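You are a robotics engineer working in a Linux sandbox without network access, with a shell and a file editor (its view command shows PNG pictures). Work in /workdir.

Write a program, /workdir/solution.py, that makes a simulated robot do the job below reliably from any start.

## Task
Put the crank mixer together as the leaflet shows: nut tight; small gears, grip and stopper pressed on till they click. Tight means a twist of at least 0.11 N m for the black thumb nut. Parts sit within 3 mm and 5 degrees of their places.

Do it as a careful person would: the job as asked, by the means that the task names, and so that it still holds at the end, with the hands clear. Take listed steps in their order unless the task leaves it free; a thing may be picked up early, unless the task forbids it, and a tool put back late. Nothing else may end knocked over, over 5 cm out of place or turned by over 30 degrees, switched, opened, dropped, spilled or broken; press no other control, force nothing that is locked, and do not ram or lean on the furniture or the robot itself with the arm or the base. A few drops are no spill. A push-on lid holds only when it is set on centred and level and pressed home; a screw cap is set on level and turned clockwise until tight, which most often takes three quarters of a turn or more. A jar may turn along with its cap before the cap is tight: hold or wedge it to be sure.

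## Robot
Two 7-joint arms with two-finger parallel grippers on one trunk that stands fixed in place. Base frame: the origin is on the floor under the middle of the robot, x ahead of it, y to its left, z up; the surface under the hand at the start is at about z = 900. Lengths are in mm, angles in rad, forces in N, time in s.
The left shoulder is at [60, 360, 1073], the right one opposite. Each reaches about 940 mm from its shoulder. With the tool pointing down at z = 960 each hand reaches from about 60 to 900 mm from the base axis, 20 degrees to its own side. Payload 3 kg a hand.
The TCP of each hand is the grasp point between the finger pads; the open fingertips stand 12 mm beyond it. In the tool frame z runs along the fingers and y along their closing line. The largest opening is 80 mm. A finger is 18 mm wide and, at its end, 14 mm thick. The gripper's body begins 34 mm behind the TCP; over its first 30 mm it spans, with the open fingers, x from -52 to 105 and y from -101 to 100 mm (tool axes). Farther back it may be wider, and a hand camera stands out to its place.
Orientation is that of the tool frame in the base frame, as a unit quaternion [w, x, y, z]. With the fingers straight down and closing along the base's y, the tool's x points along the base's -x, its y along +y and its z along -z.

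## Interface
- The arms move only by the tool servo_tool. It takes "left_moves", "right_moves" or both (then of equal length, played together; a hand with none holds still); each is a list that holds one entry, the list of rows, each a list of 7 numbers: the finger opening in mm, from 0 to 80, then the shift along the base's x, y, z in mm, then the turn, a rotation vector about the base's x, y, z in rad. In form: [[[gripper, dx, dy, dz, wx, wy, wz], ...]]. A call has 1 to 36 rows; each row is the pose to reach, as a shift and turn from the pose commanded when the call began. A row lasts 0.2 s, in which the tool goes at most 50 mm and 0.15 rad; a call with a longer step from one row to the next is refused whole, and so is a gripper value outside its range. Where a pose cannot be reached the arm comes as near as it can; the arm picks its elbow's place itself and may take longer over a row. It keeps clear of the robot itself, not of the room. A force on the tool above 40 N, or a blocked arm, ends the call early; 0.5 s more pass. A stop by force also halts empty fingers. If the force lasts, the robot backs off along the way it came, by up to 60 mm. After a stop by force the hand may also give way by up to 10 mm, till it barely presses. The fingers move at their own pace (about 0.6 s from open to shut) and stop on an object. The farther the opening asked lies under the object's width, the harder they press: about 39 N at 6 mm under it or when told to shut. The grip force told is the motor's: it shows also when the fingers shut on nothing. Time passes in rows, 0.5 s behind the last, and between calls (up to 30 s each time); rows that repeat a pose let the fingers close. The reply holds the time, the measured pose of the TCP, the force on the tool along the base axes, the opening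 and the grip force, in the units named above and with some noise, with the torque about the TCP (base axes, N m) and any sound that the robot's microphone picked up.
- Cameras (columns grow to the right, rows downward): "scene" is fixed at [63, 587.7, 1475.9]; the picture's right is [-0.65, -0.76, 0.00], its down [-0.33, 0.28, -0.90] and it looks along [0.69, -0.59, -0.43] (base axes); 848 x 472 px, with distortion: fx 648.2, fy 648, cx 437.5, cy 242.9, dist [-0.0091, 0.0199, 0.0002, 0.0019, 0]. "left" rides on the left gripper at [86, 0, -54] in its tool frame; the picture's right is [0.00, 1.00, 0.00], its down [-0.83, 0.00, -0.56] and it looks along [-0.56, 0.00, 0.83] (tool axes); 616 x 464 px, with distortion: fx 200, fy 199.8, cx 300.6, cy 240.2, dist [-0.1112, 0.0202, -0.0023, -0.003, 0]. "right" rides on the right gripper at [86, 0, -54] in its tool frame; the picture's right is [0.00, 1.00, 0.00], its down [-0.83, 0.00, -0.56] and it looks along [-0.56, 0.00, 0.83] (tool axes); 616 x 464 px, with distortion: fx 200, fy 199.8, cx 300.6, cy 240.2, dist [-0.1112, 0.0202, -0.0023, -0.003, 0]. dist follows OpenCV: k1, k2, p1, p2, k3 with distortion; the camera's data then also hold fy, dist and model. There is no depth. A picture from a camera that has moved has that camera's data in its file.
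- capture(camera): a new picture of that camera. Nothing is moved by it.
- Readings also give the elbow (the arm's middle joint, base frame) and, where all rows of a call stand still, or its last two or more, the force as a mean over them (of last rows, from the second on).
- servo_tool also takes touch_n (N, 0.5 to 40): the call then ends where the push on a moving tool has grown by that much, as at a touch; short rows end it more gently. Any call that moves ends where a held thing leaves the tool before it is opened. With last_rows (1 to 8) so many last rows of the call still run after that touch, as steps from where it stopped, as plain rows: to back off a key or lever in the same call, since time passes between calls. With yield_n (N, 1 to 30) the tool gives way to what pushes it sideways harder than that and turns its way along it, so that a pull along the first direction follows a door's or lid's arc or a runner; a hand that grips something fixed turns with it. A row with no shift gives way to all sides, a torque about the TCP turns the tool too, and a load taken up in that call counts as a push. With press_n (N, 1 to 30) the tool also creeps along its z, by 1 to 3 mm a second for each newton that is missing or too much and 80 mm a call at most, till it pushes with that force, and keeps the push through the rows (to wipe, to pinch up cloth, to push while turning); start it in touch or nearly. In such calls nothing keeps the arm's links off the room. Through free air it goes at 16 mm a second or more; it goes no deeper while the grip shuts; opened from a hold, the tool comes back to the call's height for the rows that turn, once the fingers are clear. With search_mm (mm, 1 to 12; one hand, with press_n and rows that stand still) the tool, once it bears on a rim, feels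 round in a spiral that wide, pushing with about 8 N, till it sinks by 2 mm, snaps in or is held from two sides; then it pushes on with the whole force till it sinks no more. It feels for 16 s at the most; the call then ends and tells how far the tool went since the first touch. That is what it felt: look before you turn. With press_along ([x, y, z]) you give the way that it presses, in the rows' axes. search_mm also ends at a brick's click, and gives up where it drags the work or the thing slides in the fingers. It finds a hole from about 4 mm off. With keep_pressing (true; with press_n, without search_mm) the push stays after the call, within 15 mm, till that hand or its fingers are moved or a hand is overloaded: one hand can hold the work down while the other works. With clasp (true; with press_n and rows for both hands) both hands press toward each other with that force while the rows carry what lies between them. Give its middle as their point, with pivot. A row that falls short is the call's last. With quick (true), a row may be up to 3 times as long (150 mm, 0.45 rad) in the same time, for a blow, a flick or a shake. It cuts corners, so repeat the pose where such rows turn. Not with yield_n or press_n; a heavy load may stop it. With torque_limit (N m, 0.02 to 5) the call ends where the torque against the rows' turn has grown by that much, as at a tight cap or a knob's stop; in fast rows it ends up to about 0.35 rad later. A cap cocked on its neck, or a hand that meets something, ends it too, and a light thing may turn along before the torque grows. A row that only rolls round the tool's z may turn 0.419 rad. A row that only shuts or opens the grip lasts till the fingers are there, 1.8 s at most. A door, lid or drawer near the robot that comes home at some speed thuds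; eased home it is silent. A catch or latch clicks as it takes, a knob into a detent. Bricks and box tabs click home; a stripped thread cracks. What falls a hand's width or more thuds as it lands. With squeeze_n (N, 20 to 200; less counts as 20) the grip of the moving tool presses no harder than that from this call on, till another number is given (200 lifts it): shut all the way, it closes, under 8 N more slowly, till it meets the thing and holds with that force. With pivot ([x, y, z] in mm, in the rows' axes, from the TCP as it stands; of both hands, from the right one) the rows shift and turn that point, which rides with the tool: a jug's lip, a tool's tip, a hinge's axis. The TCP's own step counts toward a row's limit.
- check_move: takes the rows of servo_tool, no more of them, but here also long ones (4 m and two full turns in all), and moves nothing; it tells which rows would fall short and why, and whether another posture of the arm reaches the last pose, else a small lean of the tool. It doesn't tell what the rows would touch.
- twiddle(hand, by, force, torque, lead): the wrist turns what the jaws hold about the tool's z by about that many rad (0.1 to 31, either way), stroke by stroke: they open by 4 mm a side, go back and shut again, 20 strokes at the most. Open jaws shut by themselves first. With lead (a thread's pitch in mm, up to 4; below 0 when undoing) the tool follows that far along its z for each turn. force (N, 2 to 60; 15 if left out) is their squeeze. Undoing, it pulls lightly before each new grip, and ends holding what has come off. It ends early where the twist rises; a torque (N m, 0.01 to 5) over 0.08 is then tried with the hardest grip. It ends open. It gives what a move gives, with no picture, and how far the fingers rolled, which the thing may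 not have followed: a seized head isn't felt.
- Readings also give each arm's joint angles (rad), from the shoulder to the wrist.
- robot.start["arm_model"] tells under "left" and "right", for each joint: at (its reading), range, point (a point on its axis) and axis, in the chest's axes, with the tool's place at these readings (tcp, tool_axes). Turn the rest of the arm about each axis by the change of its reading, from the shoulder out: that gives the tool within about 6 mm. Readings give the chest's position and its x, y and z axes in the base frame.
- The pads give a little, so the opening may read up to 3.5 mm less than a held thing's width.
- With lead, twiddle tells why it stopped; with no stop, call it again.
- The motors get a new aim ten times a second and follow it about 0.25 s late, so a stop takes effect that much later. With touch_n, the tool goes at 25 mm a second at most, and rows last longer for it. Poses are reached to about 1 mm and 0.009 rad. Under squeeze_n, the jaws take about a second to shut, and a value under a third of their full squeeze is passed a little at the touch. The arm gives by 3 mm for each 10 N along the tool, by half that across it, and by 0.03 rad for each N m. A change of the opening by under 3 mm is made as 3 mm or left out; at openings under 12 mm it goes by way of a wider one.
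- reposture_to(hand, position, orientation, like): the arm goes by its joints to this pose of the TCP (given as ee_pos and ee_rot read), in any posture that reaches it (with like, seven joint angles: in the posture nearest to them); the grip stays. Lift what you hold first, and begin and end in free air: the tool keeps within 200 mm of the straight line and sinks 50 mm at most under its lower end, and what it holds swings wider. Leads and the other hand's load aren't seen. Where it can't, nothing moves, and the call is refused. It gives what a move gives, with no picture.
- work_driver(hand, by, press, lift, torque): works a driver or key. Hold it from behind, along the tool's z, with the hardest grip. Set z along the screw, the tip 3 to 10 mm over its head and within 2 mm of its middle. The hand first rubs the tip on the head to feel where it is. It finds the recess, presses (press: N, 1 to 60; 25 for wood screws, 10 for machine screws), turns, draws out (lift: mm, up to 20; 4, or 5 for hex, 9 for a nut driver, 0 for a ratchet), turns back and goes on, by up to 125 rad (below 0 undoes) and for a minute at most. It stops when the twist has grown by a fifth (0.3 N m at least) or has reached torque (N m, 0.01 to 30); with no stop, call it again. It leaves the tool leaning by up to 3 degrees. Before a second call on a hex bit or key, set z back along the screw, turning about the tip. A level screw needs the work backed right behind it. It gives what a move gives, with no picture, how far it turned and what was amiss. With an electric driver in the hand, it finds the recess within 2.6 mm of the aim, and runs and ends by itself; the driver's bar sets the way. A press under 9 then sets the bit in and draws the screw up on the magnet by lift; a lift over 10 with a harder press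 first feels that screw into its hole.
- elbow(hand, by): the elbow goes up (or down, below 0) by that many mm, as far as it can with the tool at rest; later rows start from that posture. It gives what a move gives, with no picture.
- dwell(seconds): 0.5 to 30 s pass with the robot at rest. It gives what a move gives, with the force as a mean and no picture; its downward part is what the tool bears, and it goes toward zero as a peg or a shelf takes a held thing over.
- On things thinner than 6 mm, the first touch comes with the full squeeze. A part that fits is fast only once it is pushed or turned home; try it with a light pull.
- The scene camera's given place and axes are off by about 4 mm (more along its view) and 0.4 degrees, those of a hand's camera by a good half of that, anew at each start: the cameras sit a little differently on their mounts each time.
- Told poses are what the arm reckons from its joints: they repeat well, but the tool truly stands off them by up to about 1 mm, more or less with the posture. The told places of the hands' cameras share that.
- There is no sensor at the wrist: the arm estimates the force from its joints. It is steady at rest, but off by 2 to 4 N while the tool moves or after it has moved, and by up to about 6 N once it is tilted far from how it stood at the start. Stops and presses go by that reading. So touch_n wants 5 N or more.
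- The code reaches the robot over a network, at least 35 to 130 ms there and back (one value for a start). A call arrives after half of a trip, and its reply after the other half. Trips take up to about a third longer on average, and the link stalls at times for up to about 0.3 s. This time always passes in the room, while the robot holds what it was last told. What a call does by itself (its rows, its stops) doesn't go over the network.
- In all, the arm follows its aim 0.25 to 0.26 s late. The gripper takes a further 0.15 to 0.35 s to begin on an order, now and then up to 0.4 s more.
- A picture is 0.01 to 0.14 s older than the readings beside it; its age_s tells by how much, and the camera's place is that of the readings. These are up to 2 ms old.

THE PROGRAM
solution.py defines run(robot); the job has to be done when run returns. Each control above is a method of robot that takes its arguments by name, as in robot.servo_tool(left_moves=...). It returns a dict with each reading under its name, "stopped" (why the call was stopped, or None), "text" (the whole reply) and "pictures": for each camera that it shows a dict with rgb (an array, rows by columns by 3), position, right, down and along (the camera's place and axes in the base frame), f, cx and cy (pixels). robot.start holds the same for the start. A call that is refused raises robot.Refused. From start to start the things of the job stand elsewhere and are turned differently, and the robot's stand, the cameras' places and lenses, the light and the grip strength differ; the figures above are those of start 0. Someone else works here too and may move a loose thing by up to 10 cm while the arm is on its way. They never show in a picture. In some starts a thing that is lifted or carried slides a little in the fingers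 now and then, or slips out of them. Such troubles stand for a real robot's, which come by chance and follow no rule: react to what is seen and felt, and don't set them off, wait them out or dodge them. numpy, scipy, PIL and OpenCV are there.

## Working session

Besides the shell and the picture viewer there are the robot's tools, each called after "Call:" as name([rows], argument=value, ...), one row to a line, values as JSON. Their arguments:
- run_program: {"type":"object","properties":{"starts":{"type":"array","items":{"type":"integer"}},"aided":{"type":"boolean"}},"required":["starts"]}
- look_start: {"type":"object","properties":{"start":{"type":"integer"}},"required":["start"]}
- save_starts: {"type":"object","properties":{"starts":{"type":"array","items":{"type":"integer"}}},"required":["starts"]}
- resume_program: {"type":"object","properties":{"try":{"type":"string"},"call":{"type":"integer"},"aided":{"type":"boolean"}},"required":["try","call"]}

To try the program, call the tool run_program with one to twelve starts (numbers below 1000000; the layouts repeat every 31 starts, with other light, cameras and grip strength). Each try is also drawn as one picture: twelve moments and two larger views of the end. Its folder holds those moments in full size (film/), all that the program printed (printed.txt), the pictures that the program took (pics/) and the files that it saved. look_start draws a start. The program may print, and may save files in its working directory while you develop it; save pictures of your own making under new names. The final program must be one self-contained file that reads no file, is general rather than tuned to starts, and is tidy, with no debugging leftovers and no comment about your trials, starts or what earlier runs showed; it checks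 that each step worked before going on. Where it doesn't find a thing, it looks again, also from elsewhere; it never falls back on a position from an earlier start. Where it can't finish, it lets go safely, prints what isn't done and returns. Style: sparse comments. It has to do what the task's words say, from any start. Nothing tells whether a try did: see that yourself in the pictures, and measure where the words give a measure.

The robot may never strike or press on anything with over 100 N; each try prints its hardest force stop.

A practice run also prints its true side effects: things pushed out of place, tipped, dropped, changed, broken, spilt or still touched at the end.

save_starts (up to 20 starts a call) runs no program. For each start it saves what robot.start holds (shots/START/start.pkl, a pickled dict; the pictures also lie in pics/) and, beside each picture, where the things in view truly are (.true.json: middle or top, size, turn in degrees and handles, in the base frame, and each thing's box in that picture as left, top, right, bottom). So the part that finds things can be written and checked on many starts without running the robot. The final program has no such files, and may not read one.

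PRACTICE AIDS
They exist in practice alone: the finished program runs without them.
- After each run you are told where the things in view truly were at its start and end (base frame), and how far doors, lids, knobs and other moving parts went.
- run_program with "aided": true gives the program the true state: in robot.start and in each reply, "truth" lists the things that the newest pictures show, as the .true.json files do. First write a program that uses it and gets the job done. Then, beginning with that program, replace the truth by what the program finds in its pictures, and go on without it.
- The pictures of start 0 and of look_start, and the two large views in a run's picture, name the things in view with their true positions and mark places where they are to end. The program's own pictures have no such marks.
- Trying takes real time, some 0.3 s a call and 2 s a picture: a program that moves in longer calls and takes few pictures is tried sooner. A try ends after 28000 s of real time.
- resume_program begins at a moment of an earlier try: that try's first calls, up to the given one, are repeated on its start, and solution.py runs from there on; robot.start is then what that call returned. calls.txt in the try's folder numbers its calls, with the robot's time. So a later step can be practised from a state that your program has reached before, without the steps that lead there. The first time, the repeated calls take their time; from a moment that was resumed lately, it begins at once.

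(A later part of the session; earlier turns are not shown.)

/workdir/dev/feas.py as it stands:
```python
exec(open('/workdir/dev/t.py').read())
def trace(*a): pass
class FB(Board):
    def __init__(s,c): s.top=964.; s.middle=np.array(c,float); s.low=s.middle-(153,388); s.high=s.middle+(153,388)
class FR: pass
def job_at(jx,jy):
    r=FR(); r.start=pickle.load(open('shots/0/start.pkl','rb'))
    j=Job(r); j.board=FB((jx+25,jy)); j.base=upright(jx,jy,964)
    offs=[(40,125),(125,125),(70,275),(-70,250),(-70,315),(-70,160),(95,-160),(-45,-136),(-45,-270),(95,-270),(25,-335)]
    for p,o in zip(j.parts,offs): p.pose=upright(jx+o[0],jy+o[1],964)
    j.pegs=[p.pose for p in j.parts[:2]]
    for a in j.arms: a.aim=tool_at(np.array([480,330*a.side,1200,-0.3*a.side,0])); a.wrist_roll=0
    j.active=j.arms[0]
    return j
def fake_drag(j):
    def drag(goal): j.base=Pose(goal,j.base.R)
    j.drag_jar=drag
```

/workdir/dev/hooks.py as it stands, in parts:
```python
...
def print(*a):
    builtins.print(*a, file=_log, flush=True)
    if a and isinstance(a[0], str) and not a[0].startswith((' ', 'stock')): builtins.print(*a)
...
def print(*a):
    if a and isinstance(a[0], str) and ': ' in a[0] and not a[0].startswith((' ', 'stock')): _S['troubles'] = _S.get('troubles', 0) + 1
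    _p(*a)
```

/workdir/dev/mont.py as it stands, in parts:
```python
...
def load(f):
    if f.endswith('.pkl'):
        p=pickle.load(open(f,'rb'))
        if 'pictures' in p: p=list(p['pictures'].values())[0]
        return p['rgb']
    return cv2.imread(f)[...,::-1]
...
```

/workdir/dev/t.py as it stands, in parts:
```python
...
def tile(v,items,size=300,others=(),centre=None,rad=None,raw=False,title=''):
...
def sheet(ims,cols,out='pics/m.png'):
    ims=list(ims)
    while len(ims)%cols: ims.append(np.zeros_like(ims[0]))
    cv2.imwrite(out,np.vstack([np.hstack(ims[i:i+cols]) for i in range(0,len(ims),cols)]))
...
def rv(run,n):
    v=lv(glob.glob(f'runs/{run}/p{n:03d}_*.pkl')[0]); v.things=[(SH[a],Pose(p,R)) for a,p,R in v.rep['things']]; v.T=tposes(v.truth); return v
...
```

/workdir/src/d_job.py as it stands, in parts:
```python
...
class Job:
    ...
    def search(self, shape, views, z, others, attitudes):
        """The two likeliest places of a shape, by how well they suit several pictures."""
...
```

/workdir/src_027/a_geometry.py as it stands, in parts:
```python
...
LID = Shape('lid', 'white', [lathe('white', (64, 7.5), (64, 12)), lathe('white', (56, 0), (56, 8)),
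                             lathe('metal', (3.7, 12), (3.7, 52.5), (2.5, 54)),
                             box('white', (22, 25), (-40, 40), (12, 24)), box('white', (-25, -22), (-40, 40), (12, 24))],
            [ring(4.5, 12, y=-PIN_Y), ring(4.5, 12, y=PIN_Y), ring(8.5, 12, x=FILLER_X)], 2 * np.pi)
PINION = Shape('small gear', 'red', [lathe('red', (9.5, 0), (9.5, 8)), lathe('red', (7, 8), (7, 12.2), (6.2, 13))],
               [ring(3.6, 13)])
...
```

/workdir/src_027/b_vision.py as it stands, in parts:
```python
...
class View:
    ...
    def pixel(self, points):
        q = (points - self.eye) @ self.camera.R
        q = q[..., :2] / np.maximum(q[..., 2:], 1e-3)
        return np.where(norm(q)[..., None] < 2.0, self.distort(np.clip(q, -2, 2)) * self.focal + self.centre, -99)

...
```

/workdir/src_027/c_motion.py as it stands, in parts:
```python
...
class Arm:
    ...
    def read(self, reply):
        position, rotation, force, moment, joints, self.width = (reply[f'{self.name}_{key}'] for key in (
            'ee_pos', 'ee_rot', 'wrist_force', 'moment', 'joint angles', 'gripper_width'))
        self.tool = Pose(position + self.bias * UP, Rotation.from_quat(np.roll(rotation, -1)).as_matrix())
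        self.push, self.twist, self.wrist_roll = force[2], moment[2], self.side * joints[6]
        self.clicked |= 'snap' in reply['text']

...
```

Call:
run_program(starts=[124,125,126,127,128,129,130,131,132,133,134,135])

```text
start 124: the program ran to its end; ended at 556 s after 334 calls; force stops 0; side effects: none; picture: runs/028_start124/film.png
truly, at the start (base frame, mm): mixer jar middle [710.0, -10.0, 1010.0], turned -90.0 degrees; wire beater middle [835.0, 115.0, 1013.0], turned -90.0 degrees; wire beater middle [750.0, 115.0, 1013.0], turned -90.0 degrees; geared lid middle [780.0, 265.0, 991.0], turned -90.0 degrees; large yellow gear middle [640.0, 150.0, 979.0], turned -90.0 degrees; gear cover middle [805.0, -170.0, 973.0], turned -90.0 degrees; white crank middle [665.0, -169.0, 976.0], turned -90.0 degrees; small red gear middle [640.0, 305.0, 970.0], turned -90.0 degrees; small red gear middle [640.0, 240.0, 970.0], turned -90.0 degrees; black thumb nut middle [665.0, -280.0, 972.0], turned -90.0 degrees; red crank grip middle [805.0, -280.0, 980.0], turned -90.0 degrees; teal stopper middle [735.0, -345.0, 974.0], turned -90.0 degrees; kitchen scale tare button middle [714.0, 415.0, 919.0], slid to -0.0 (shut 0.0, open 2.0)
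truly, at the end (base frame, mm): mixer jar middle [690.0, -1.0, 1010.0], turned -91.0 degrees; wire beater middle [690.0, 26.0, 1022.0], turned -82.0 degrees; wire beater middle [689.0, -28.0, 1023.0], turned -92.0 degrees; geared lid middle [689.0, -1.0, 1076.0], turned -91.0 degrees; large yellow gear middle [690.0, -2.0, 1076.0], turned -91.0 degrees; gear cover middle [690.0, -2.0, 1070.0], turned -91.0 degrees; white crank middle [690.0, -26.0, 1091.0], turned -91.0 degrees; small red gear middle [690.0, 26.0, 1068.0], turned -92.0 degrees; small red gear middle [689.0, -28.0, 1068.0], turned -92.0 degrees; black thumb nut middle [689.0, -1.0, 1100.0], turned -92.0 degrees; red crank grip middle [689.0, -54.0, 1103.0], turned -93.0 degrees; teal stopper middle [644.0, 0.0, 1065.0], turned -90.0 degrees; silicone spatula middle [640.0, 670.0, 906.0], turned -90.0 degrees; kitchen scale middle [800.0, 470.0, 909.0], turned -90.0 degrees
truly, parts that move: kitchen scale tare button slides from 0 (shut) to 2 (open) mm: -0 at the start, -0 to -0 on the way, -0 at the end; dial turns from 0 (shut) to 355 (open) degrees: 0 at the start, 0 to 0 on the way, 0 at the end
The mixer is assembled.

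start 125: the program ran to its end; ended at 531 s after 324 calls; force stops 0; side effects: none; picture: runs/028_start125/film.png
truly, at the start (base frame, mm): mixer jar middle [660.0, 40.0, 1010.0], turned -90.0 degrees; wire beater middle [785.0, 165.0, 1013.0], turned -90.0 degrees; wire beater middle [700.0, 165.0, 1013.0], turned -90.0 degrees; geared lid middle [730.0, 315.0, 991.0], turned -90.0 degrees; large yellow gear middle [590.0, 200.0, 979.0], turned -90.0 degrees; gear cover middle [755.0, -120.0, 973.0], turned -90.0 degrees; white crank middle [615.0, -119.0, 976.0], turned -90.0 degrees; small red gear middle [590.0, 355.0, 970.0], turned -90.0 degrees; small red gear middle [590.0, 290.0, 970.0], turned -90.0 degrees; black thumb nut middle [615.0, -230.0, 972.0], turned -90.0 degrees; red crank grip middle [755.0, -230.0, 980.0], turned -90.0 degrees; teal stopper middle [685.0, -295.0, 974.0], turned -90.0 degrees; pastry board middle [685.0, 40.0, 942.0], turned -90.0 degrees; kitchen scale tare button middle [664.0, 465.0, 919.0], slid to -0.0 (shut 0.0, open 2.0)
truly, at the end (base frame, mm): mixer jar middle [660.0, 38.0, 1010.0], turned -92.0 degrees; wire beater middle [661.0, 65.0, 1023.0], turned -93.0 degrees; wire beater middle [659.0, 11.0, 1023.0], turned -94.0 degrees; geared lid middle [660.0, 37.0, 1076.0], turned -92.0 degrees; large yellow gear middle [660.0, 37.0, 1076.0], turned -92.0 degrees; gear cover middle [660.0, 37.0, 1070.0], turned -92.0 degrees; white crank middle [659.0, 13.0, 1091.0], turned -92.0 degrees; small red gear middle [661.0, 65.0, 1068.0], turned -91.0 degrees; small red gear middle [659.0, 11.0, 1068.0], turned -93.0 degrees; black thumb nut middle [660.0, 37.0, 1100.0], turned -91.0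 degrees; red crank grip middle [658.0, -15.0, 1103.0], turned -91.0 degrees; teal stopper middle [615.0, 39.0, 1065.0], turned -87.0 degrees; kitchen scale middle [750.0, 520.0, 909.0], turned -90.0 degrees; silicone spatula middle [590.0, 720.0, 906.0], turned -90.0 degrees
truly, parts that move: kitchen scale tare button slides from 0 (shut) to 2 (open) mm: -0 at the start, -0 to -0 on the way, -0 at the end; dial turns from 0 (shut) to 355 (open) degrees: 0 at the start, 0 to 0 on the way, 0 at the end
stopper: it has been moved
The mixer is assembled.

start 126: the program ran to its end; ended at 556 s after 332 calls; force stops 0; side effects: none; picture: runs/028_start126/film.png
truly, at the start (base frame, mm): mixer jar middle [660.0, 40.0, 1010.0], turned -90.0 degrees; wire beater middle [785.0, 165.0, 1013.0], turned -90.0 degrees; wire beater middle [700.0, 165.0, 1013.0], turned -90.0 degrees; geared lid middle [730.0, 315.0, 991.0], turned -90.0 degrees; large yellow gear middle [590.0, 200.0, 979.0], turned -90.0 degrees; gear cover middle [755.0, -120.0, 973.0], turned -90.0 degrees; white crank middle [615.0, -119.0, 976.0], turned -90.0 degrees; small red gear middle [590.0, 355.0, 970.0], turned -90.0 degrees; small red gear middle [590.0, 290.0, 970.0], turned -90.0 degrees; black thumb nut middle [615.0, -230.0, 972.0], turned -90.0 degrees; red crank grip middle [755.0, -230.0, 980.0], turned -90.0 degrees; teal stopper middle [685.0, -295.0, 974.0], turned -90.0 degrees; pastry board middle [685.0, 40.0, 942.0], turned -90.0 degrees
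truly, at the end (base frame, mm): mixer jar middle [660.0, 40.0, 1010.0], turned -91.0 degrees; wire beater middle [660.0, 67.0, 1023.0], turned -90.0 degrees; wire beater middle [660.0, 13.0, 1023.0], turned -92.0 degrees; geared lid middle [660.0, 40.0, 1076.0], turned -92.0 degrees; gear cover middle [660.0, 39.0, 1070.0], turned -91.0 degrees; white crank middle [660.0, 15.0, 1091.0], turned -92.0 degrees; black thumb nut middle [660.0, 40.0, 1100.0], turned -92.0 degrees; red crank grip middle [659.0, -13.0, 1103.0], turned -92.0 degrees; teal stopper middle [615.0, 41.0, 1065.0], turned -89.0 degrees; kitchen scale middle [750.0, 520.0, 909.0], turned -90.0 degrees; silicone spatula middle [590.0, 720.0, 906.0], turned -90.0 degrees
truly, parts that move: kitchen scale tare button slides from 0 (shut) to 2 (open) mm: -0 at the start, -0 to -0 on the way, -0 at the end; dial turns from 0 (shut) to 355 (open) degrees: 0 at the start, 0 to 0 on the way, 0 at the end
The mixer is assembled.

start 127: the program ran to its end; ended at 718 s after 222 calls; force stops 0; side effects: mixer pinion0 on the floor; window sash2 is still touched; picture: runs/028_start127/film.png
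truly, at the start (base frame, mm): mixer jar middle [660.0, 90.0, 1010.0], turned -90.0 degrees; wire beater middle [785.0, 215.0, 1013.0], turned -90.0 degrees; wire beater middle [700.0, 215.0, 1013.0], turned -90.0 degrees; geared lid middle [730.0, 365.0, 991.0], turned -90.0 degrees; large yellow gear middle [590.0, 250.0, 979.0], turned -90.0 degrees; gear cover middle [755.0, -70.0, 973.0], turned -90.0 degrees; white crank middle [615.0, -69.0, 976.0], turned -90.0 degrees; small red gear middle [590.0, 405.0, 970.0], turned -90.0 degrees; small red gear middle [590.0, 340.0, 970.0], turned -90.0 degrees; black thumb nut middle [615.0, -180.0, 972.0], turned -90.0 degrees; red crank grip middle [755.0, -180.0, 980.0], turned -90.0 degrees; teal stopper middle [685.0, -245.0, 974.0], turned -90.0 degrees; pastry board middle [685.0, 90.0, 942.0], turned -90.0 degrees; kitchen scale tare button middle [664.0, 515.0, 919.0], slid to -0.0 (shut 0.0, open 2.0)
truly, at the end (base frame, mm): mixer jar middle [650.0, 81.0, 1010.0], turned -90.0 degrees; wire beater middle [650.0, 108.0, 1022.0], turned -91.0 degrees; wire beater middle [650.0, 54.0, 1022.0], turned -88.0 degrees; geared lid middle [650.0, 81.0, 1076.0], turned -90.0 degrees; large yellow gear middle [590.0, 250.0, 979.0], turned -90.0 degrees; gear cover middle [755.0, -70.0, 973.0], turned -90.0 degrees; white crank middle [615.0, -69.0, 976.0], turned -90.0 degrees; small red gear middle [171.0, 446.0, 6.0], turned -12.0 degrees; small red gear middle [650.0, 54.0, 1068.0], turned -89.0 degrees; black thumb nut middle [615.0, -180.0, 972.0], turned -90.0 degrees; red crank grip middle [755.0, -180.0, 980.0], turned -90.0 degrees; teal stopper middle [685.0, -245.0, 974.0], turned -90.0 degrees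; kitchen scale tare button middle [664.0, 515.0, 919.0], slid to -0.0 (shut 0.0, open 2.0); pastry board middle [685.0, 90.0, 942.0], turned -90.0 degrees
truly, parts that move: kitchen scale tare button slides from 0 (shut) to 2 (open) mm: -0 at the start, -0 to -0 on the way, -0 at the end; dial turns from 0 (shut) to 355 (open) degrees: 0 at the start, 0 to 0 on the way, 0 at the end
small gear: it slipped out of the fingers
small gear: not found: small gear
small gear: not found: small gear
small gear: not found: small gear
small gear: the arm was stopped in row 14 (right hand): the arm was blocked (upper arm on something outside); the commanded pose is now the measured one
small gear: the arm was stopped in row 3 (right hand): the arm was blocked (upper arm on something outside); the commanded pose is now the measured one
small gear: the arm was stopped in row 4 (right hand): the arm was blocked; the commanded pose is now the measured one
Stopped: dev: too many troubles. Not fitted: small gear, large gear, cover, crank, nut, grip, stopper
The hand is not clear: the arm was stopped in row 3 (right hand): the arm was blocked (forearm on something outside); the commanded pose is now the measured one

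start 128: the program ran to its end; ended at 570 s after 331 calls; force stops 0; side effects: none; picture: runs/028_start128/film.png
truly, at the start (base frame, mm): mixer jar middle [660.0, 40.0, 1010.0], turned -90.0 degrees; wire beater middle [785.0, 165.0, 1013.0], turned -90.0 degrees; wire beater middle [700.0, 165.0, 1013.0], turned -90.0 degrees; geared lid middle [730.0, 315.0, 991.0], turned -90.0 degrees; large yellow gear middle [590.0, 200.0, 979.0], turned -90.0 degrees; gear cover middle [755.0, -120.0, 973.0], turned -90.0 degrees; white crank middle [615.0, -119.0, 976.0], turned -90.0 degrees; small red gear middle [590.0, 355.0, 970.0], turned -90.0 degrees; small red gear middle [590.0, 290.0, 970.0], turned -90.0 degrees; black thumb nut middle [615.0, -230.0, 972.0], turned -90.0 degrees; red crank grip middle [755.0, -230.0, 980.0], turned -90.0 degrees; teal stopper middle [685.0, -295.0, 974.0], turned -90.0 degrees; pastry board middle [685.0, 40.0, 942.0], turned -90.0 degrees; kitchen scale tare button middle [664.0, 465.0, 919.0], slid to -0.0 (shut 0.0, open 2.0)
truly, at the end (base frame, mm): mixer jar middle [661.0, 40.0, 1010.0], turned -91.0 degrees; wire beater middle [662.0, 67.0, 1022.0], turned -92.0 degrees; wire beater middle [661.0, 13.0, 1022.0], turned -92.0 degrees; geared lid middle [661.0, 40.0, 1076.0], turned -91.0 degrees; gear cover middle [661.0, 40.0, 1070.0], turned -90.0 degrees; white crank middle [661.0, 16.0, 1091.0], turned -92.0 degrees; black thumb nut middle [661.0, 40.0, 1100.0], turned -91.0 degrees; red crank grip middle [660.0, -12.0, 1103.0], turned -94.0 degrees; teal stopper middle [616.0, 41.0, 1065.0], turned -90.0 degrees; kitchen scale middle [750.0, 520.0, 909.0], turned -90.0 degrees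; silicone spatula middle [590.0, 720.0, 906.0], turned -90.0 degrees
truly, parts that move: kitchen scale tare button slides from 0 (shut) to 2 (open) mm: -0 at the start, -0 to -0 on the way, -0 at the end; dial turns from 0 (shut) to 355 (open) degrees: 0 at the start, 0 to 0 on the way, 0 at the end
The mixer is assembled.

start 129: the program ran to its end; ended at 567 s after 331 calls; force stops 0; side effects: none; picture: runs/028_start129/film.png
truly, at the start (base frame, mm): mixer jar middle [660.0, -10.0, 1010.0], turned -90.0 degrees; wire beater middle [785.0, 115.0, 1013.0], turned -90.0 degrees; wire beater middle [700.0, 115.0, 1013.0], turned -90.0 degrees; geared lid middle [730.0, 265.0, 991.0], turned -90.0 degrees; large yellow gear middle [590.0, 150.0, 979.0], turned -90.0 degrees; gear cover middle [755.0, -170.0, 973.0], turned -90.0 degrees; white crank middle [615.0, -169.0, 976.0], turned -90.0 degrees; small red gear middle [590.0, 305.0, 970.0], turned -90.0 degrees; small red gear middle [590.0, 240.0, 970.0], turned -90.0 degrees; black thumb nut middle [615.0, -280.0, 972.0], turned -90.0 degrees; red crank grip middle [755.0, -280.0, 980.0], turned -90.0 degrees; teal stopper middle [685.0, -345.0, 974.0], turned -90.0 degrees; kitchen scale tare button middle [664.0, 415.0, 919.0], slid to -0.0 (shut 0.0, open 2.0); pastry board middle [685.0, -10.0, 942.0], turned -90.0 degrees; dial middle [890.0, 300.0, 948.0], turned to 0.0 degrees (shut 0.0, open 355.0); kitchen timer middle [890.0, 300.0, 917.0], turned -90.0 degrees
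truly, at the end (base frame, mm): mixer jar middle [660.0, -12.0, 1010.0], turned -96.0 degrees; wire beater middle [663.0, 15.0, 1023.0], turned -97.0 degrees; wire beater middle [657.0, -39.0, 1023.0], turned -97.0 degrees; geared lid middle [659.0, -12.0, 1076.0], turned -95.0 degrees; large yellow gear middle [659.0, -12.0, 1076.0], turned -97.0 degrees; gear cover middle [659.0, -12.0, 1070.0], turned -95.0 degrees; white crank middle [657.0, -36.0, 1091.0], turned -95.0 degrees; small red gear middle [662.0, 15.0, 1068.0], turned -97.0 degrees; small red gear middle [657.0, -39.0, 1068.0], turned -97.0 degrees; black thumb nut middle [659.0, -12.0, 1100.0], turned -95.0 degrees; red crank grip middle [655.0, -64.0, 1103.0], turned -91.0 degrees; teal stopper middle [614.0, -8.0, 1065.0], turned -90.0 degrees; kitchen scale tare button middle [664.0, 415.0, 919.0], slid to -0.0 (shut 0.0, open 2.0); silicone spatula middle [590.0, 670.0, 906.0], turned -90.0 degrees; kitchen scale middle [750.0, 470.0, 909.0], turned -90.0 degrees
truly, parts that move: kitchen scale tare button slides from 0 (shut) to 2 (open) mm: -0 at the start, -0 to -0 on the way, -0 at the end; dial turns from 0 (shut) to 355 (open) degrees: 0 at the start, 0 to 0 on the way, 0 at the end
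lid: it slipped out of the fingers
The mixer is assembled.

start 130: the program ran to its end; ended at 639 s after 361 calls; force stops 0; side effects: none; picture: runs/028_start130/film.png
truly, at the start (base frame, mm): mixer jar middle [660.0, 40.0, 1010.0], turned -90.0 degrees; wire beater middle [785.0, 165.0, 1013.0], turned -90.0 degrees; wire beater middle [700.0, 165.0, 1013.0], turned -90.0 degrees; geared lid middle [730.0, 315.0, 991.0], turned -90.0 degrees; large yellow gear middle [590.0, 200.0, 979.0], turned -90.0 degrees; gear cover middle [755.0, -120.0, 973.0], turned -90.0 degrees; white crank middle [615.0, -119.0, 976.0], turned -90.0 degrees; small red gear middle [590.0, 355.0, 970.0], turned -90.0 degrees; small red gear middle [590.0, 290.0, 970.0], turned -90.0 degrees; black thumb nut middle [615.0, -230.0, 972.0], turned -90.0 degrees; red crank grip middle [755.0, -230.0, 980.0], turned -90.0 degrees; teal stopper middle [685.0, -295.0, 974.0], turned -90.0 degrees; pastry board middle [685.0, 40.0, 942.0], turned -90.0 degrees; leaflet middle [971.0, -295.0, 1033.0], turned -91.0 degrees
truly, at the end (base frame, mm): mixer jar middle [661.0, 38.0, 1010.0], turned -92.0 degrees; wire beater middle [662.0, 66.0, 1023.0], turned -92.0 degrees; wire beater middle [660.0, 12.0, 1023.0], turned -94.0 degrees; geared lid middle [660.0, 39.0, 1076.0], turned -92.0 degrees; gear cover middle [660.0, 40.0, 1070.0], turned -91.0 degrees; white crank middle [660.0, 14.0, 1091.0], turned -92.0 degrees; black thumb nut middle [660.0, 39.0, 1100.0], turned -92.0 degrees; red crank grip middle [659.0, -14.0, 1103.0], turned -91.0 degrees; teal stopper middle [615.0, 41.0, 1065.0], turned -88.0 degrees; kitchen scale tare button middle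 [664.0, 465.0, 919.0], slid to -0.0 (shut 0.0, open 2.0); kitchen scale middle [750.0, 520.0, 909.0], turned -90.0 degrees; silicone spatula middle [590.0, 720.0, 906.0], turned -90.0 degrees
truly, parts that move: kitchen scale tare button slides from 0 (shut) to 2 (open) mm: -0 at the start, -0 to -0 on the way, -0 at the end; dial turns from 0 (shut) to 355 (open) degrees: 0 at the start, 0 to 0 on the way, 0 at the end
cover: it has been moved
crank: it slipped out of the fingers
The mixer is assembled.

start 131: the program ran to its end; ended at 515 s after 311 calls; force stops 1, the hardest at 40 N; side effects: none; picture: runs/028_start131/film.png
truly, at the start (base frame, mm): mixer jar middle [660.0, -60.0, 1010.0], turned -90.0 degrees; wire beater middle [785.0, 65.0, 1013.0], turned -90.0 degrees; wire beater middle [700.0, 65.0, 1013.0], turned -90.0 degrees; geared lid middle [730.0, 215.0, 991.0], turned -90.0 degrees; large yellow gear middle [590.0, 100.0, 979.0], turned -90.0 degrees; gear cover middle [755.0, -220.0, 973.0], turned -90.0 degrees; white crank middle [615.0, -219.0, 976.0], turned -90.0 degrees; small red gear middle [590.0, 255.0, 970.0], turned -90.0 degrees; small red gear middle [590.0, 190.0, 970.0], turned -90.0 degrees; black thumb nut middle [615.0, -330.0, 972.0], turned -90.0 degrees; red crank grip middle [755.0, -330.0, 980.0], turned -90.0 degrees; teal stopper middle [685.0, -395.0, 974.0], turned -90.0 degrees; pastry board middle [685.0, -60.0, 942.0], turned -90.0 degrees; kitchen scale tare button middle [664.0, 365.0, 919.0], slid to -0.0 (shut 0.0, open 2.0)
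truly, at the end (base frame, mm): mixer jar middle [660.0, -60.0, 1010.0], turned -92.0 degrees; wire beater middle [661.0, -33.0, 1022.0], turned -93.0 degrees; wire beater middle [660.0, -87.0, 1022.0], turned -93.0 degrees; geared lid middle [661.0, -60.0, 1076.0], turned -92.0 degrees; large yellow gear middle [661.0, -60.0, 1076.0], turned -92.0 degrees; gear cover middle [660.0, -60.0, 1070.0], turned -92.0 degrees; white crank middle [660.0, -85.0, 1091.0], turned -92.0 degrees; small red gear middle [661.0, -33.0, 1068.0], turned -94.0 degrees; small red gear middle [660.0, -87.0, 1068.0], turned -94.0 degrees; black thumb nut middle [661.0, -60.0, 1100.0], turned -92.0 degrees; red crank grip middle [659.0, -113.0, 1103.0], turned -91.0 degrees; teal stopper middle [616.0, -59.0, 1065.0], turned -90.0 degrees; silicone spatula middle [590.0, 620.0, 906.0], turned -90.0 degrees; kitchen scale middle [750.0, 420.0, 909.0], turned -90.0 degrees
truly, parts that move: kitchen scale tare button slides from 0 (shut) to 2 (open) mm: -0 at the start, -0 to -0 on the way, -0 at the end; dial turns from 0 (shut) to 355 (open) degrees: 0 at the start, 0 to 0 on the way, 0 at the end
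The mixer is assembled.

start 132: the program ran to its end; ended at 585 s after 356 calls; force stops 0; side effects: none; picture: runs/028_start132/film.png
truly, at the start (base frame, mm): mixer jar middle [710.0, 40.0, 1010.0], turned -90.0 degrees; wire beater middle [835.0, 165.0, 1013.0], turned -90.0 degrees; wire beater middle [750.0, 165.0, 1013.0], turned -90.0 degrees; geared lid middle [780.0, 315.0, 991.0], turned -90.0 degrees; large yellow gear middle [640.0, 200.0, 979.0], turned -90.0 degrees; gear cover middle [805.0, -120.0, 973.0], turned -90.0 degrees; white crank middle [665.0, -119.0, 976.0], turned -90.0 degrees; small red gear middle [640.0, 355.0, 970.0], turned -90.0 degrees; small red gear middle [640.0, 290.0, 970.0], turned -90.0 degrees; black thumb nut middle [665.0, -230.0, 972.0], turned -90.0 degrees; red crank grip middle [805.0, -230.0, 980.0], turned -90.0 degrees; teal stopper middle [735.0, -295.0, 974.0], turned -90.0 degrees; pastry board middle [735.0, 40.0, 942.0], turned -90.0 degrees; kitchen scale tare button middle [714.0, 465.0, 919.0], slid to -0.0 (shut 0.0, open 2.0)
truly, at the end (base frame, mm): mixer jar middle [682.0, 36.0, 1010.0], turned -91.0 degrees; wire beater middle [682.0, 63.0, 1022.0], turned -90.0 degrees; wire beater middle [682.0, 9.0, 1023.0], turned -92.0 degrees; geared lid middle [683.0, 36.0, 1076.0], turned -90.0 degrees; gear cover middle [683.0, 36.0, 1070.0], turned -89.0 degrees; white crank middle [683.0, 12.0, 1091.0], turned -91.0 degrees; black thumb nut middle [683.0, 36.0, 1100.0], turned -89.0 degrees; red crank grip middle [683.0, -16.0, 1103.0], turned -93.0 degrees; teal stopper middle [638.0, 36.0, 1065.0], turned -89.0 degrees
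truly, parts that move: kitchen scale tare button slides from 0 (shut) to 2 (open) mm: -0 at the start, -0 to -0 on the way, -0 at the end; dial turns from 0 (shut) to 355 (open) degrees: 0 at the start, 0 to 0 on the way, 0 at the end
crank: there is no way to its seat with this hold
The mixer is assembled.

start 133: the program ran to its end; ended at 546 s after 331 calls; force stops 0; side effects: none; picture: runs/028_start133/film.png
truly, at the start (base frame, mm): mixer jar middle [660.0, 40.0, 1010.0], turned -90.0 degrees; wire beater middle [785.0, 165.0, 1013.0], turned -90.0 degrees; wire beater middle [700.0, 165.0, 1013.0], turned -90.0 degrees; geared lid middle [730.0, 315.0, 991.0], turned -90.0 degrees; large yellow gear middle [590.0, 200.0, 979.0], turned -90.0 degrees; gear cover middle [755.0, -120.0, 973.0], turned -90.0 degrees; white crank middle [615.0, -119.0, 976.0], turned -90.0 degrees; small red gear middle [590.0, 355.0, 970.0], turned -90.0 degrees; small red gear middle [590.0, 290.0, 970.0], turned -90.0 degrees; black thumb nut middle [615.0, -230.0, 972.0], turned -90.0 degrees; red crank grip middle [755.0, -230.0, 980.0], turned -90.0 degrees; teal stopper middle [685.0, -295.0, 974.0], turned -90.0 degrees; pastry board middle [685.0, 40.0, 942.0], turned -90.0 degrees; kitchen scale tare button middle [664.0, 465.0, 919.0], slid to -0.0 (shut 0.0, open 2.0); dial middle [890.0, 350.0, 948.0], turned to 0.0 degrees (shut 0.0, open 355.0)
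truly, at the end (base frame, mm): mixer jar middle [661.0, 39.0, 1010.0], turned -91.0 degrees; wire beater middle [661.0, 66.0, 1023.0], turned -91.0 degrees; wire beater middle [660.0, 12.0, 1022.0], turned -93.0 degrees; geared lid middle [660.0, 39.0, 1076.0], turned -90.0 degrees; gear cover middle [660.0, 40.0, 1070.0], turned -90.0 degrees; white crank middle [660.0, 15.0, 1091.0], turned -91.0 degrees; black thumb nut middle [660.0, 39.0, 1100.0], turned -90.0 degrees; red crank grip middle [659.0, -13.0, 1103.0], turned -94.0 degrees; teal stopper middle [615.0, 40.0, 1065.0], turned -89.0 degrees; kitchen scale tare button middle [664.0, 465.0, 919.0], slid to -0.0 (shut 0.0, open 2.0); kitchen scale middle [750.0, 520.0, 909.0], turned -90.0 degrees; silicone spatula middle [590.0, 720.0, 906.0], turned -90.0 degrees
truly, parts that move: kitchen scale tare button slides from 0 (shut) to 2 (open) mm: -0 at the start, -0 to -0 on the way, -0 at the end; dial turns from 0 (shut) to 355 (open) degrees: 0 at the start, 0 to 0 on the way, 0 at the end
The mixer is assembled.

start 134: the program ran to its end; ended at 1047 s after 288 calls; force stops 0; side effects: none; picture: runs/028_start134/film.png
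truly, at the start (base frame, mm): mixer jar middle [660.0, -10.0, 1010.0], turned -90.0 degrees; wire beater middle [785.0, 115.0, 1013.0], turned -90.0 degrees; wire beater middle [700.0, 115.0, 1013.0], turned -90.0 degrees; geared lid middle [730.0, 265.0, 991.0], turned -90.0 degrees; large yellow gear middle [590.0, 150.0, 979.0], turned -90.0 degrees; gear cover middle [755.0, -170.0, 973.0], turned -90.0 degrees; white crank middle [615.0, -169.0, 976.0], turned -90.0 degrees; small red gear middle [590.0, 305.0, 970.0], turned -90.0 degrees; small red gear middle [590.0, 240.0, 970.0], turned -90.0 degrees; black thumb nut middle [615.0, -280.0, 972.0], turned -90.0 degrees; red crank grip middle [755.0, -280.0, 980.0], turned -90.0 degrees; teal stopper middle [685.0, -345.0, 974.0], turned -90.0 degrees; pastry board middle [685.0, -10.0, 942.0], turned -90.0 degrees; kitchen scale tare button middle [664.0, 415.0, 919.0], slid to -0.0 (shut 0.0, open 2.0)
truly, at the end (base frame, mm): mixer jar middle [660.0, -10.0, 1010.0], turned -90.0 degrees; wire beater middle [660.0, 17.0, 1022.0], turned -90.0 degrees; wire beater middle [660.0, -37.0, 1022.0], turned -90.0 degrees; geared lid middle [660.0, -10.0, 1076.0], turned -90.0 degrees; large yellow gear middle [590.0, 150.0, 979.0], turned -90.0 degrees; gear cover middle [755.0, -170.0, 973.0], turned -90.0 degrees; white crank middle [615.0, -169.0, 976.0], turned -90.0 degrees; small red gear middle [655.0, 44.0, 1067.0], turned 90.0 degrees; black thumb nut middle [615.0, -280.0, 972.0], turned -90.0 degrees; red crank grip middle [755.0, -280.0, 980.0], turned -90.0 degrees; teal stopper middle [685.0, -345.0, 974.0], turned -90.0 degrees; kitchen scale tare button middle [664.0, 415.0, 919.0],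 slid to -0.0 (shut 0.0, open 2.0); silicone spatula middle [590.0, 670.0, 906.0], turned -90.0 degrees; kitchen scale middle [750.0, 470.0, 909.0], turned -90.0 degrees
truly, parts that move: kitchen scale tare button slides from 0 (shut) to 2 (open) mm: -0 at the start, -0 to -0 on the way, -0 at the end; dial turns from 0 (shut) to 355 (open) degrees: 0 at the start, 0 to 0 on the way, 0 at the end
small gear: it is not on its seat
small gear: not found: small gear
small gear: not found: small gear
small gear: not found: small gear
small gear: not found: small gear
small gear: not found: small gear
small gear: not found: small gear
Stopped: dev: too many troubles. Not fitted: small gear, large gear, cover, crank, nut, grip, stopper

start 135: the program ran to its end; ended at 566 s after 330 calls; force stops 0; side effects: none; picture: runs/028_start135/film.png
truly, at the start (base frame, mm): mixer jar middle [660.0, -60.0, 1010.0], turned -90.0 degrees; wire beater middle [785.0, 65.0, 1013.0], turned -90.0 degrees; wire beater middle [700.0, 65.0, 1013.0], turned -90.0 degrees; geared lid middle [730.0, 215.0, 991.0], turned -90.0 degrees; large yellow gear middle [590.0, 100.0, 979.0], turned -90.0 degrees; gear cover middle [755.0, -220.0, 973.0], turned -90.0 degrees; white crank middle [615.0, -219.0, 976.0], turned -90.0 degrees; small red gear middle [590.0, 255.0, 970.0], turned -90.0 degrees; small red gear middle [590.0, 190.0, 970.0], turned -90.0 degrees; black thumb nut middle [615.0, -330.0, 972.0], turned -90.0 degrees; red crank grip middle [755.0, -330.0, 980.0], turned -90.0 degrees; teal stopper middle [685.0, -395.0, 974.0], turned -90.0 degrees; pastry board middle [685.0, -60.0, 942.0], turned -90.0 degrees; kitchen scale tare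 button middle [664.0, 365.0, 919.0], slid to -0.0 (shut 0.0, open 2.0)
truly, at the end (base frame, mm): mixer jar middle [659.0, -61.0, 1010.0], turned -109.0 degrees; wire beater middle [667.0, -35.0, 1023.0], turned -110.0 degrees; wire beater middle [650.0, -87.0, 1023.0], turned -110.0 degrees; geared lid middle [658.0, -61.0, 1076.0], turned -109.0 degrees; large yellow gear middle [658.0, -61.0, 1076.0], turned -110.0 degrees; gear cover middle [658.0, -61.0, 1070.0], turned -108.0 degrees; white crank middle [650.0, -84.0, 1091.0], turned -109.0 degrees; small red gear middle [667.0, -35.0, 1068.0], turned -111.0 degrees; small red gear middle [650.0, -87.0, 1068.0], turned -110.0 degrees; black thumb nut middle [658.0, -61.0, 1100.0], turned -110.0 degrees; red crank grip middle [641.0, -110.0, 1103.0], turned -90.0 degrees; teal stopper middle [615.0, -46.0, 1065.0], turned -90.0 degrees; silicone spatula middle [590.0, 620.0, 906.0], turned -90.0 degrees; kitchen scale middle [750.0, 420.0, 909.0], turned -90.0 degrees
truly, parts that move: kitchen scale tare button slides from 0 (shut) to 2 (open) mm: -0 at the start, -0 to -0 on the way, -0 at the end; dial turns from 0 (shut) to 355 (open) degrees: 0 at the start, 0 to 0 on the way, 0 at the end
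small gear: there is no way to its seat with this hold
The mixer is assembled.
```

```bash
cd /workdir; sed -n '/plan small gear/,$p' runs/028_start127/log.txt | cut -c1-230 | head -70
```

```text
 t156 left plan small gear [589.21 340.15 983.3   -2.36   0.  ]
   #23 check jar L0.77 q0.52 at [652.3  82.  965.3] yaw -0.2
   #23 part small gear L0.86 q0.51 at [591.9 340.5 965.3] yaw 0.0
   #24 part small gear L0.92 q0.50 at [591.  340.3 965.3] yaw 0.0
   #26 hold q0.36 steady q0.40  at [ 649.9   54.3 1112.2] yaw 0.0
   #26 track lid L0.95 q0.62 at [ 649.8   82.  1050.3] yaw -0.4
   #27 hold q0.36 steady q0.43  at [ 649.8   55.4 1079. ] yaw 0.0
   #27 track lid L0.88 q0.56 at [ 650.    81.7 1050.3] yaw -0.5
   aim off [0.  0.4] stance [ 650.21   55.23 1097.22   -2.36    0.  ]
 t175 left lower dz -0.7 F1.4 w15.4
   #28 track lid L0.92 q0.65 at [ 649.9   81.4 1050.3] yaw -0.3
   #28 fitted 1.37 small gear L0.00 q0.49 at [ 649.5   53.  1062.8] yaw -0.3
 t184 left top dz 1.5 F2.5 w0.0
   t185.5 ! heard: snap
 t186 left press 20 dz 0.2 F19.3 w0.0
 t186 left plan small gear [589.17 405.31 983.3   -1.57   0.  ]
   #29 check jar L0.69 q0.42 at [649.9  84.2 965.3] yaw -0.3
   #29 part small gear L0.86 q0.50 at [591.2 406.4 965.3] yaw -0.0
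   #30 part small gear L0.91 q0.48 at [590.5 405.8 965.3] yaw 0.0
   t198.6 ! heard: thud, thud stopped in row 8 (left hand): the held thing left the tool; the commanded pose is now the measured one
small gear: it slipped out of the fingers
   t200.8 ! heard: thud, thud
stock top 965.3 bias 1.1 missing ['small gear'] cpu 26: 
stock top 965.3 bias 1.1 missing ['small gear'] cpu 44: 
stock top 965.3 bias 1.1 missing ['small gear'] cpu 65: 
small gear: not found: small gear
stock top 965.3 bias 1.1 missing ['small gear'] cpu 23: 
stock top 965.3 bias 1.1 missing ['small gear'] cpu 47: 
stock top 965.3 bias 1.1 missing ['small gear'] cpu 67: 
small gear: not found: small gear
stock top 965.3 bias 1.1 missing ['small gear'] cpu 28: 
stock top 965.3 bias 1.1 missing ['small gear'] cpu 50: 
stock top 965.3 bias 1.1 missing ['small gear'] cpu 70: 
small gear: not found: small gear
stock top 965.3 bias 1.1 missing ['small gear'] cpu 27: 
   t677.9 ! right hand out of reach, approached as far as the arm can: row 9 (row 9: joint 1 at its end (1 is at the shoulder); short by 7.0 mm and 0.052 rad)
stock top 965.3 bias 1.1 missing ['small gear'] cpu 45: 
   t712.1 ! the right upper arm leant on something, up to 164 N stopped in row 14 (right hand): the arm was blocked (upper arm on something outside); the commanded pose is now the measured one
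small gear: the arm was stopped in row 14 (right hand): the arm was blocked (upper arm on something outside); the commanded pose is now the measured one
   t714.1 ! the right upper arm leant on something, up to 35 N stopped in row 3 (right hand): the arm was blocked (upper arm on something outside); the commanded pose is now the measured one
small gear: the arm was stopped in row 3 (right hand): the arm was blocked (upper arm on something outside); the commanded pose is now the measured one
   t715.8 ! the right forearm leant on something, up to 28 N stopped in row 4 (right hand): the arm was blocked; the commanded pose is now the measured one
small gear: the arm was stopped in row 4 (right hand): the arm was blocked; the commanded pose is now the measured one
Stopped: dev: too many troubles. Not fitted: small gear, large gear, cover, crank, nut, grip, stopper
   t717.6 ! the right forearm leant on something, up to 32 N stopped in row 3 (right hand): the arm was blocked (forearm on something outside); the commanded pose is now the measured one
The hand is not clear: the arm was stopped in row 3 (right hand): the arm was blocked (forearm on something outside); the commanded pose is now the measured one
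```

```bash
cd /workdir && sed -n '/plan small gear/,$p' runs/028_start134/log.txt | cut -c1-230 | head -36; echo ....; grep -n -B8 -A6 "force" runs/028_start131/log.txt | cut -c1-260 | head -40
```

```text
 t141 left plan small gear [588.99 239.96 982.3   -1.57   0.  ]
   #21 check jar L0.79 q0.46 at [661.4  -8.4 964.3] yaw -0.9
   #21 part small gear L0.85 q0.50 at [590.3 240.8 964.3] yaw 0.0
   #22 part small gear L0.86 q0.43 at [590.3 240.4 964.3] yaw 0.0
   #24 hold q0.32 steady q0.27  at [ 659.6  -36.3 1110.9] yaw 0.2
   #24 track lid L0.85 q0.61 at [ 659.9   -9.1 1049.3] yaw -0.4
   #25 hold q0.32 steady q0.25  at [ 660.3  -36.4 1078.8] yaw 0.0
   #25 track lid L0.87 q0.58 at [ 660.3   -9.9 1049.3] yaw -0.7
   aim off [0.1 0.4] stance [ 660.05  -36.77 1096.1    -1.57    0.  ]
 t160 left lower dz -0.7 F0.0 w15.7
   #26 track lid L0.84 q0.57 at [ 659.9   -9.8 1049.3] yaw -0.4
   #26 fitted 0.72 small gear L0.00 q0.45 at [ 659.6  -37.5 1061.8] yaw -0.4
 t167 left top dz 1.5 F2.2 w0.0
   t168.9 ! heard: snap
 t169 left press 20 dz 0.0 F19.1 w0.0
 t170 left plan small gear [588.96 305.   982.3   -1.57   0.  ]
   #27 check jar L0.75 q0.42 at [662.   -9.1 964.3] yaw -0.4
   #27 part small gear L0.88 q0.49 at [590.5 305.  964.3] yaw -0.0
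   #28 part small gear L0.90 q0.44 at [590.2 305.1 964.3] yaw 0.0
   #30 hold q0.29 steady q0.04 loose q0.36 [-5.1 -0.   6.2] pitch -7.9 SLID at [ 660.4   12.  1105.3] yaw -0.2
   #30 track lid L0.61 q0.56 at [ 660.3  -11.4 1049.3] yaw -2.3
   #31 hold q0.29 steady q-0.04 loose q0.32 [-4.  -0.   6.1] pitch -2.1 SLID at [ 661.1   17.  1078.6] yaw 0.1
   #31 track lid L0.68 q0.43 at [ 660.4  -10.8 1049.3] yaw -1.3
   aim off [0.6 0.5] stance [ 661.06   19.22 1102.59   -1.57   -0.04]
 t189 left lower dz 0.4 F1.8 w12.6
   #32 track lid L0.64 q0.48 at [ 660.1  -10.9 1049.3] yaw -1.3
   #32 fitted -0.04 small gear L0.00 q0.09 at [ 655.6   22.5 1061.8] yaw -1.3
   #33 track lid L0.95 q0.57 at [ 659.1  -11.1 1049.3] yaw 0.7
   #33 fitted -0.09 small gear L0.00 q0.03 at [ 651.4   20.2 1061.8] yaw 0.7
small gear: it is not on its seat
stock top 964.3 bias -0.1 missing ['small gear'] cpu 28: 
stock top 964.3 bias -0.1 missing ['small gear'] cpu 46: 
stock top 964.3 bias -0.1 missing ['small gear'] cpu 64: 
small gear: not found: small gear
stock top 964.3 bias -0.1 missing ['small gear'] cpu 25: 
stock top 964.3 bias -0.1 missing ['small gear'] cpu 47: 
....
1:   t10.9 ! stopped in row 3 (left hand): the force on the tool passed its limit at 40 N (the readings are from after the stop); the commanded pose is now the measured one
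2- t11 left felt 965.2
3- t26 right felt 964.4
4-stock top 965.2 bias 0.8 missing [] cpu 25: 
5- t41 left plan beater [ 698.91   65.2  1044.91   -1.57    0.15]
6-   #4 check jar L0.82 q0.37 at [660.2 -59.5 965.2] yaw 0.0
7-   #4 part beater L0.00 q0.36 at [700.   65.4 965.2] yaw -0.0
```

View /workdir/runs/028_start127/film.png

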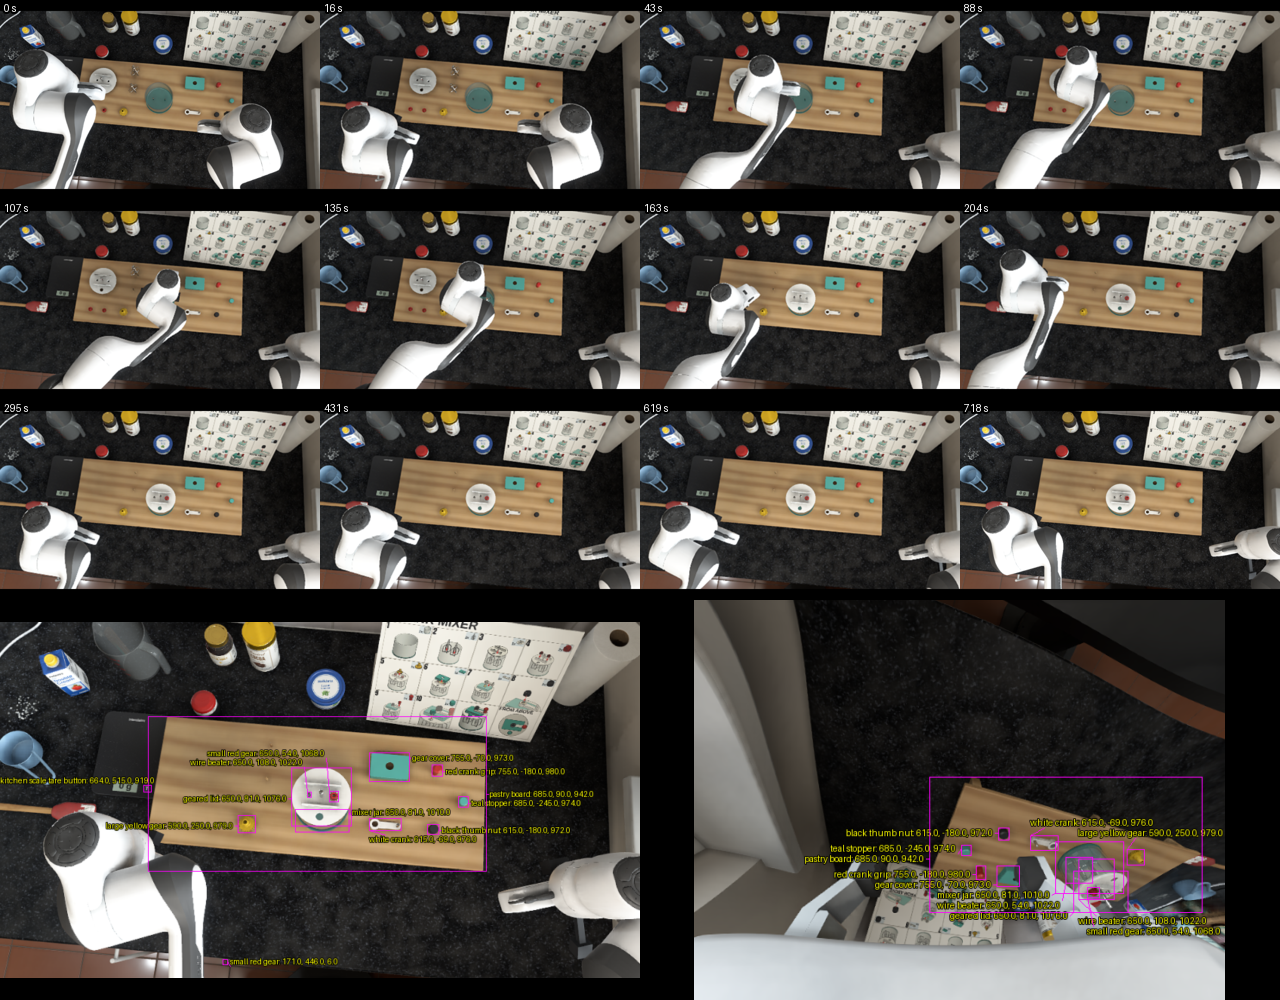

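```bash
cd /workdir && cat > /tmp/h1.py <<'E'
import re,glob
for f in sorted(glob.glob('runs/0[12]*/log.txt')):
    part=None; seen=False
    for l in open(f):
        m=re.search(r'plan ([a-z ]+) \[',l)
        if m: part=m.group(1); seen=False
        if 'SLID' in l and not seen: print(f[5:-8],part,'SLID',re.search(r'hold.*SLID',l).group(0)); seen=True
        if 'left the tool' in l: print(f[5:-8],part,'OUT',l.strip()[:60])
E
python3 /tmp/h1.py; grep -c . runs/028_start135/log.txt; sed -n '/plan small gear/,/plan large/p' runs/028_start135/log.txt | cut -c1-200 | grep -v "track lid\|check jar"
```

```text
016_start2 small gear OUT t162.4 ! heard: thud stopped in row 7 (left hand): the held 
016_start6 lid OUT t114.5 ! stopped in row 10 (left hand): the held thing left 
017_start11 grip OUT t381.9 ! heard: thud stopped in row 7 (right hand): the held
017_start11 stopper OUT t464.6 ! stopped in row 7 (right hand): the held thing left 
017_start7 nut OUT t440.8 ! stopped in row 5 (right hand): the held thing left 
021_start16 small gear SLID hold q0.35 steady q0.19 loose q0.35 [ 0.7 -0.1  2.4] pitch -0.8 SLID
022_start20 beater SLID hold q0.37 steady q0.12 loose q0.35 [0.  1.1 5.7] pitch -0.8 SLID
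022_start20 small gear OUT t183.1 ! heard: thud stopped in row 8 (left hand): the held 
022_start20 small gear OUT t229.8 ! stopped in row 5 (left hand): the held thing left t
025_start1 cover SLID hold q0.68 steady q-0.16 loose q0.64 [-1.2 -0.   6.6] pitch -0.8 SLID
025_start1 stopper SLID hold q0.33 steady q0.18 loose q0.33 [-3.1  0.  -2.3] pitch -16.9 SLID
025_start1 stopper SLID hold q0.32 steady q0.22 loose q0.39 [-1.5  0.  -2.8] pitch -14.9 SLID
025_start1 stopper SLID hold q0.33 steady q0.16 loose q0.30 [-8.3 -0.1 -7.8] pitch -17.1 SLID
025_start1 stopper SLID hold q0.32 steady q0.06 loose q0.43 [-9.1  0.  -0.5] pitch -17.6 SLID
025_start3 stopper SLID hold q0.31 steady q0.21 loose q0.37 [ 0.4 -0.  -3.6] pitch -8.4 SLID
025_start3 stopper SLID hold q0.34 steady q0.09 loose q0.39 [-6.7 -0.1 -2.8] pitch -17.1 SLID
028_start127 small gear OUT t198.6 ! heard: thud, thud stopped in row 8 (left hand): the
028_start129 lid OUT t127.5 ! heard: thud stopped in row 9 (left hand): the held 
028_start130 crank OUT t275.7 ! stopped in row 5 (right hand): the held thing left 
028_start132 crank SLID hold q0.55 steady q0.32 loose q0.54 [-1.1  0.2  0.8] pitch -5.1 SLID
028_start134 small gear SLID hold q0.29 steady q0.04 loose q0.36 [-5.1 -0.   6.2] pitch -7.9 SLID
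177
 t142 left plan small gear [589.18 189.77 981.9    0.79   0.  ]
   #21 part small gear L0.89 q0.50 at [589.4 189.1 963.9] yaw -0.0
   #22 part small gear L0.81 q0.45 at [588.9 189.5 963.9] yaw -0.0
   #24 hold q0.32 steady q0.26  at [ 659.5  -87.6 1111.5] yaw 0.2
small gear: there is no way to its seat with this hold
   #25 hold q0.32 steady q0.31  at [577.7 176.2 993.3] yaw 0.2
 t166 left lower dz -0.1 F-1.5 w15.5
 t168 right plan small gear [577.77 176.05 981.9    0.79   0.  ]
   #26 part small gear L0.82 q0.54 at [579.  175.6 963.9] yaw 0.2
   #27 part small gear L0.81 q0.49 at [578.7 176.4 963.9] yaw 0.2
   #29 hold q0.30 steady q0.30  at [ 659.6  -87.3 1110.7] yaw 0.2
   #30 hold q0.30 steady q0.36  at [ 659.7  -87.2 1077.8] yaw 0.2
   aim off [-0.3  0.2] stance [ 659.96  -87.39 1095.75    0.79    0.  ]
 t192 right lower dz -0.3 F3.1 w15.5
   #31 fitted 1.44 small gear L0.00 q0.53 at [ 660.7  -86.1 1061.4] yaw 0.7
 t201 right top dz 1.4 F2.6 w0.0
   t202.7 ! heard: snap
 t203 right press 20 dz -0.2 F21.6 w0.0
 t204 left plan small gear [589.41 254.8  981.9   -0.79   0.  ]
   #32 part small gear L0.80 q0.48 at [588.9 254.8 963.9] yaw -0.0
   #33 part small gear L0.87 q0.46 at [588.7 255.1 963.9] yaw -0.0
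   #35 hold q0.38 steady q0.33  at [ 658.4  -33.  1111.1] yaw -0.1
   #36 hold q0.38 steady q0.33  at [ 659.   -33.4 1077.6] yaw -0.0
   aim off [-0.3 -0.3] stance [ 659.05  -32.74 1096.07   -0.79   -0.  ]
 t225 left lower dz 0.3 F-0.9 w15.5
   #37 fitted 1.40 small gear L0.00 q0.50 at [ 659.4  -33.8 1061.4] yaw -0.7
 t234 left top dz 1.5 F0.7 w0.0
   t235.8 ! heard: snap
 t236 left press 20 dz 0.0 F18.8 w0.0
 t237 left plan large gear [589.05 100.17 994.4   -1.57   0.  ]
```

```bash
cd /workdir && cat > /tmp/h2.py <<'E'
import pickle,glob,sys,numpy as np
np.set_printoptions(precision=2,suppress=True,linewidth=200)
for run in sys.argv[1:]:
    fs=sorted(glob.glob(f'runs/{run}/p*.pkl'))
    r=pickle.load(open(fs[0],'rb')); print(list(r.keys()))
    for f in fs:
        r=pickle.load(open(f,'rb')); h=f.split('_')[-1][:-4]
        if h+'_elbow' in r: print(f[-14:],np.round(r['hand'][0]),r[h+'_elbow'],r[h+'_joint angles'])
E
python3 /tmp/h2.py 028_start127 | tail -30
```

```text
['stopped', 'text', 'taken', 'pictures', 'hand', 'mount', 'things', 'top', 'load']
```

```bash
cd /workdir && cat > /tmp/h3.py <<'E'
exec(open('/workdir/dev/feas.py').read())
ims=[]
for n in (29,30,31,32):
    v=rv('028_start134',n); c=v.pixel(v.tool((0,0,14)))
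    ims.append(tile(v,[(PINION,v.tool)],420,centre=c+(0,-10*(n==32)),rad=50 if n<32 else 90,raw=True))
v=rv('028_start134',33); L=dict(v.things)[LID]; ims.append(tile(v,[(LID,L)],420,raw=True))
v=rv('028_start134',35); ims.append(tile(v,[(LID,L)],420,raw=True))
sheet(ims,3)
E
python3 /tmp/h3.py
```

```text
(no output)
```

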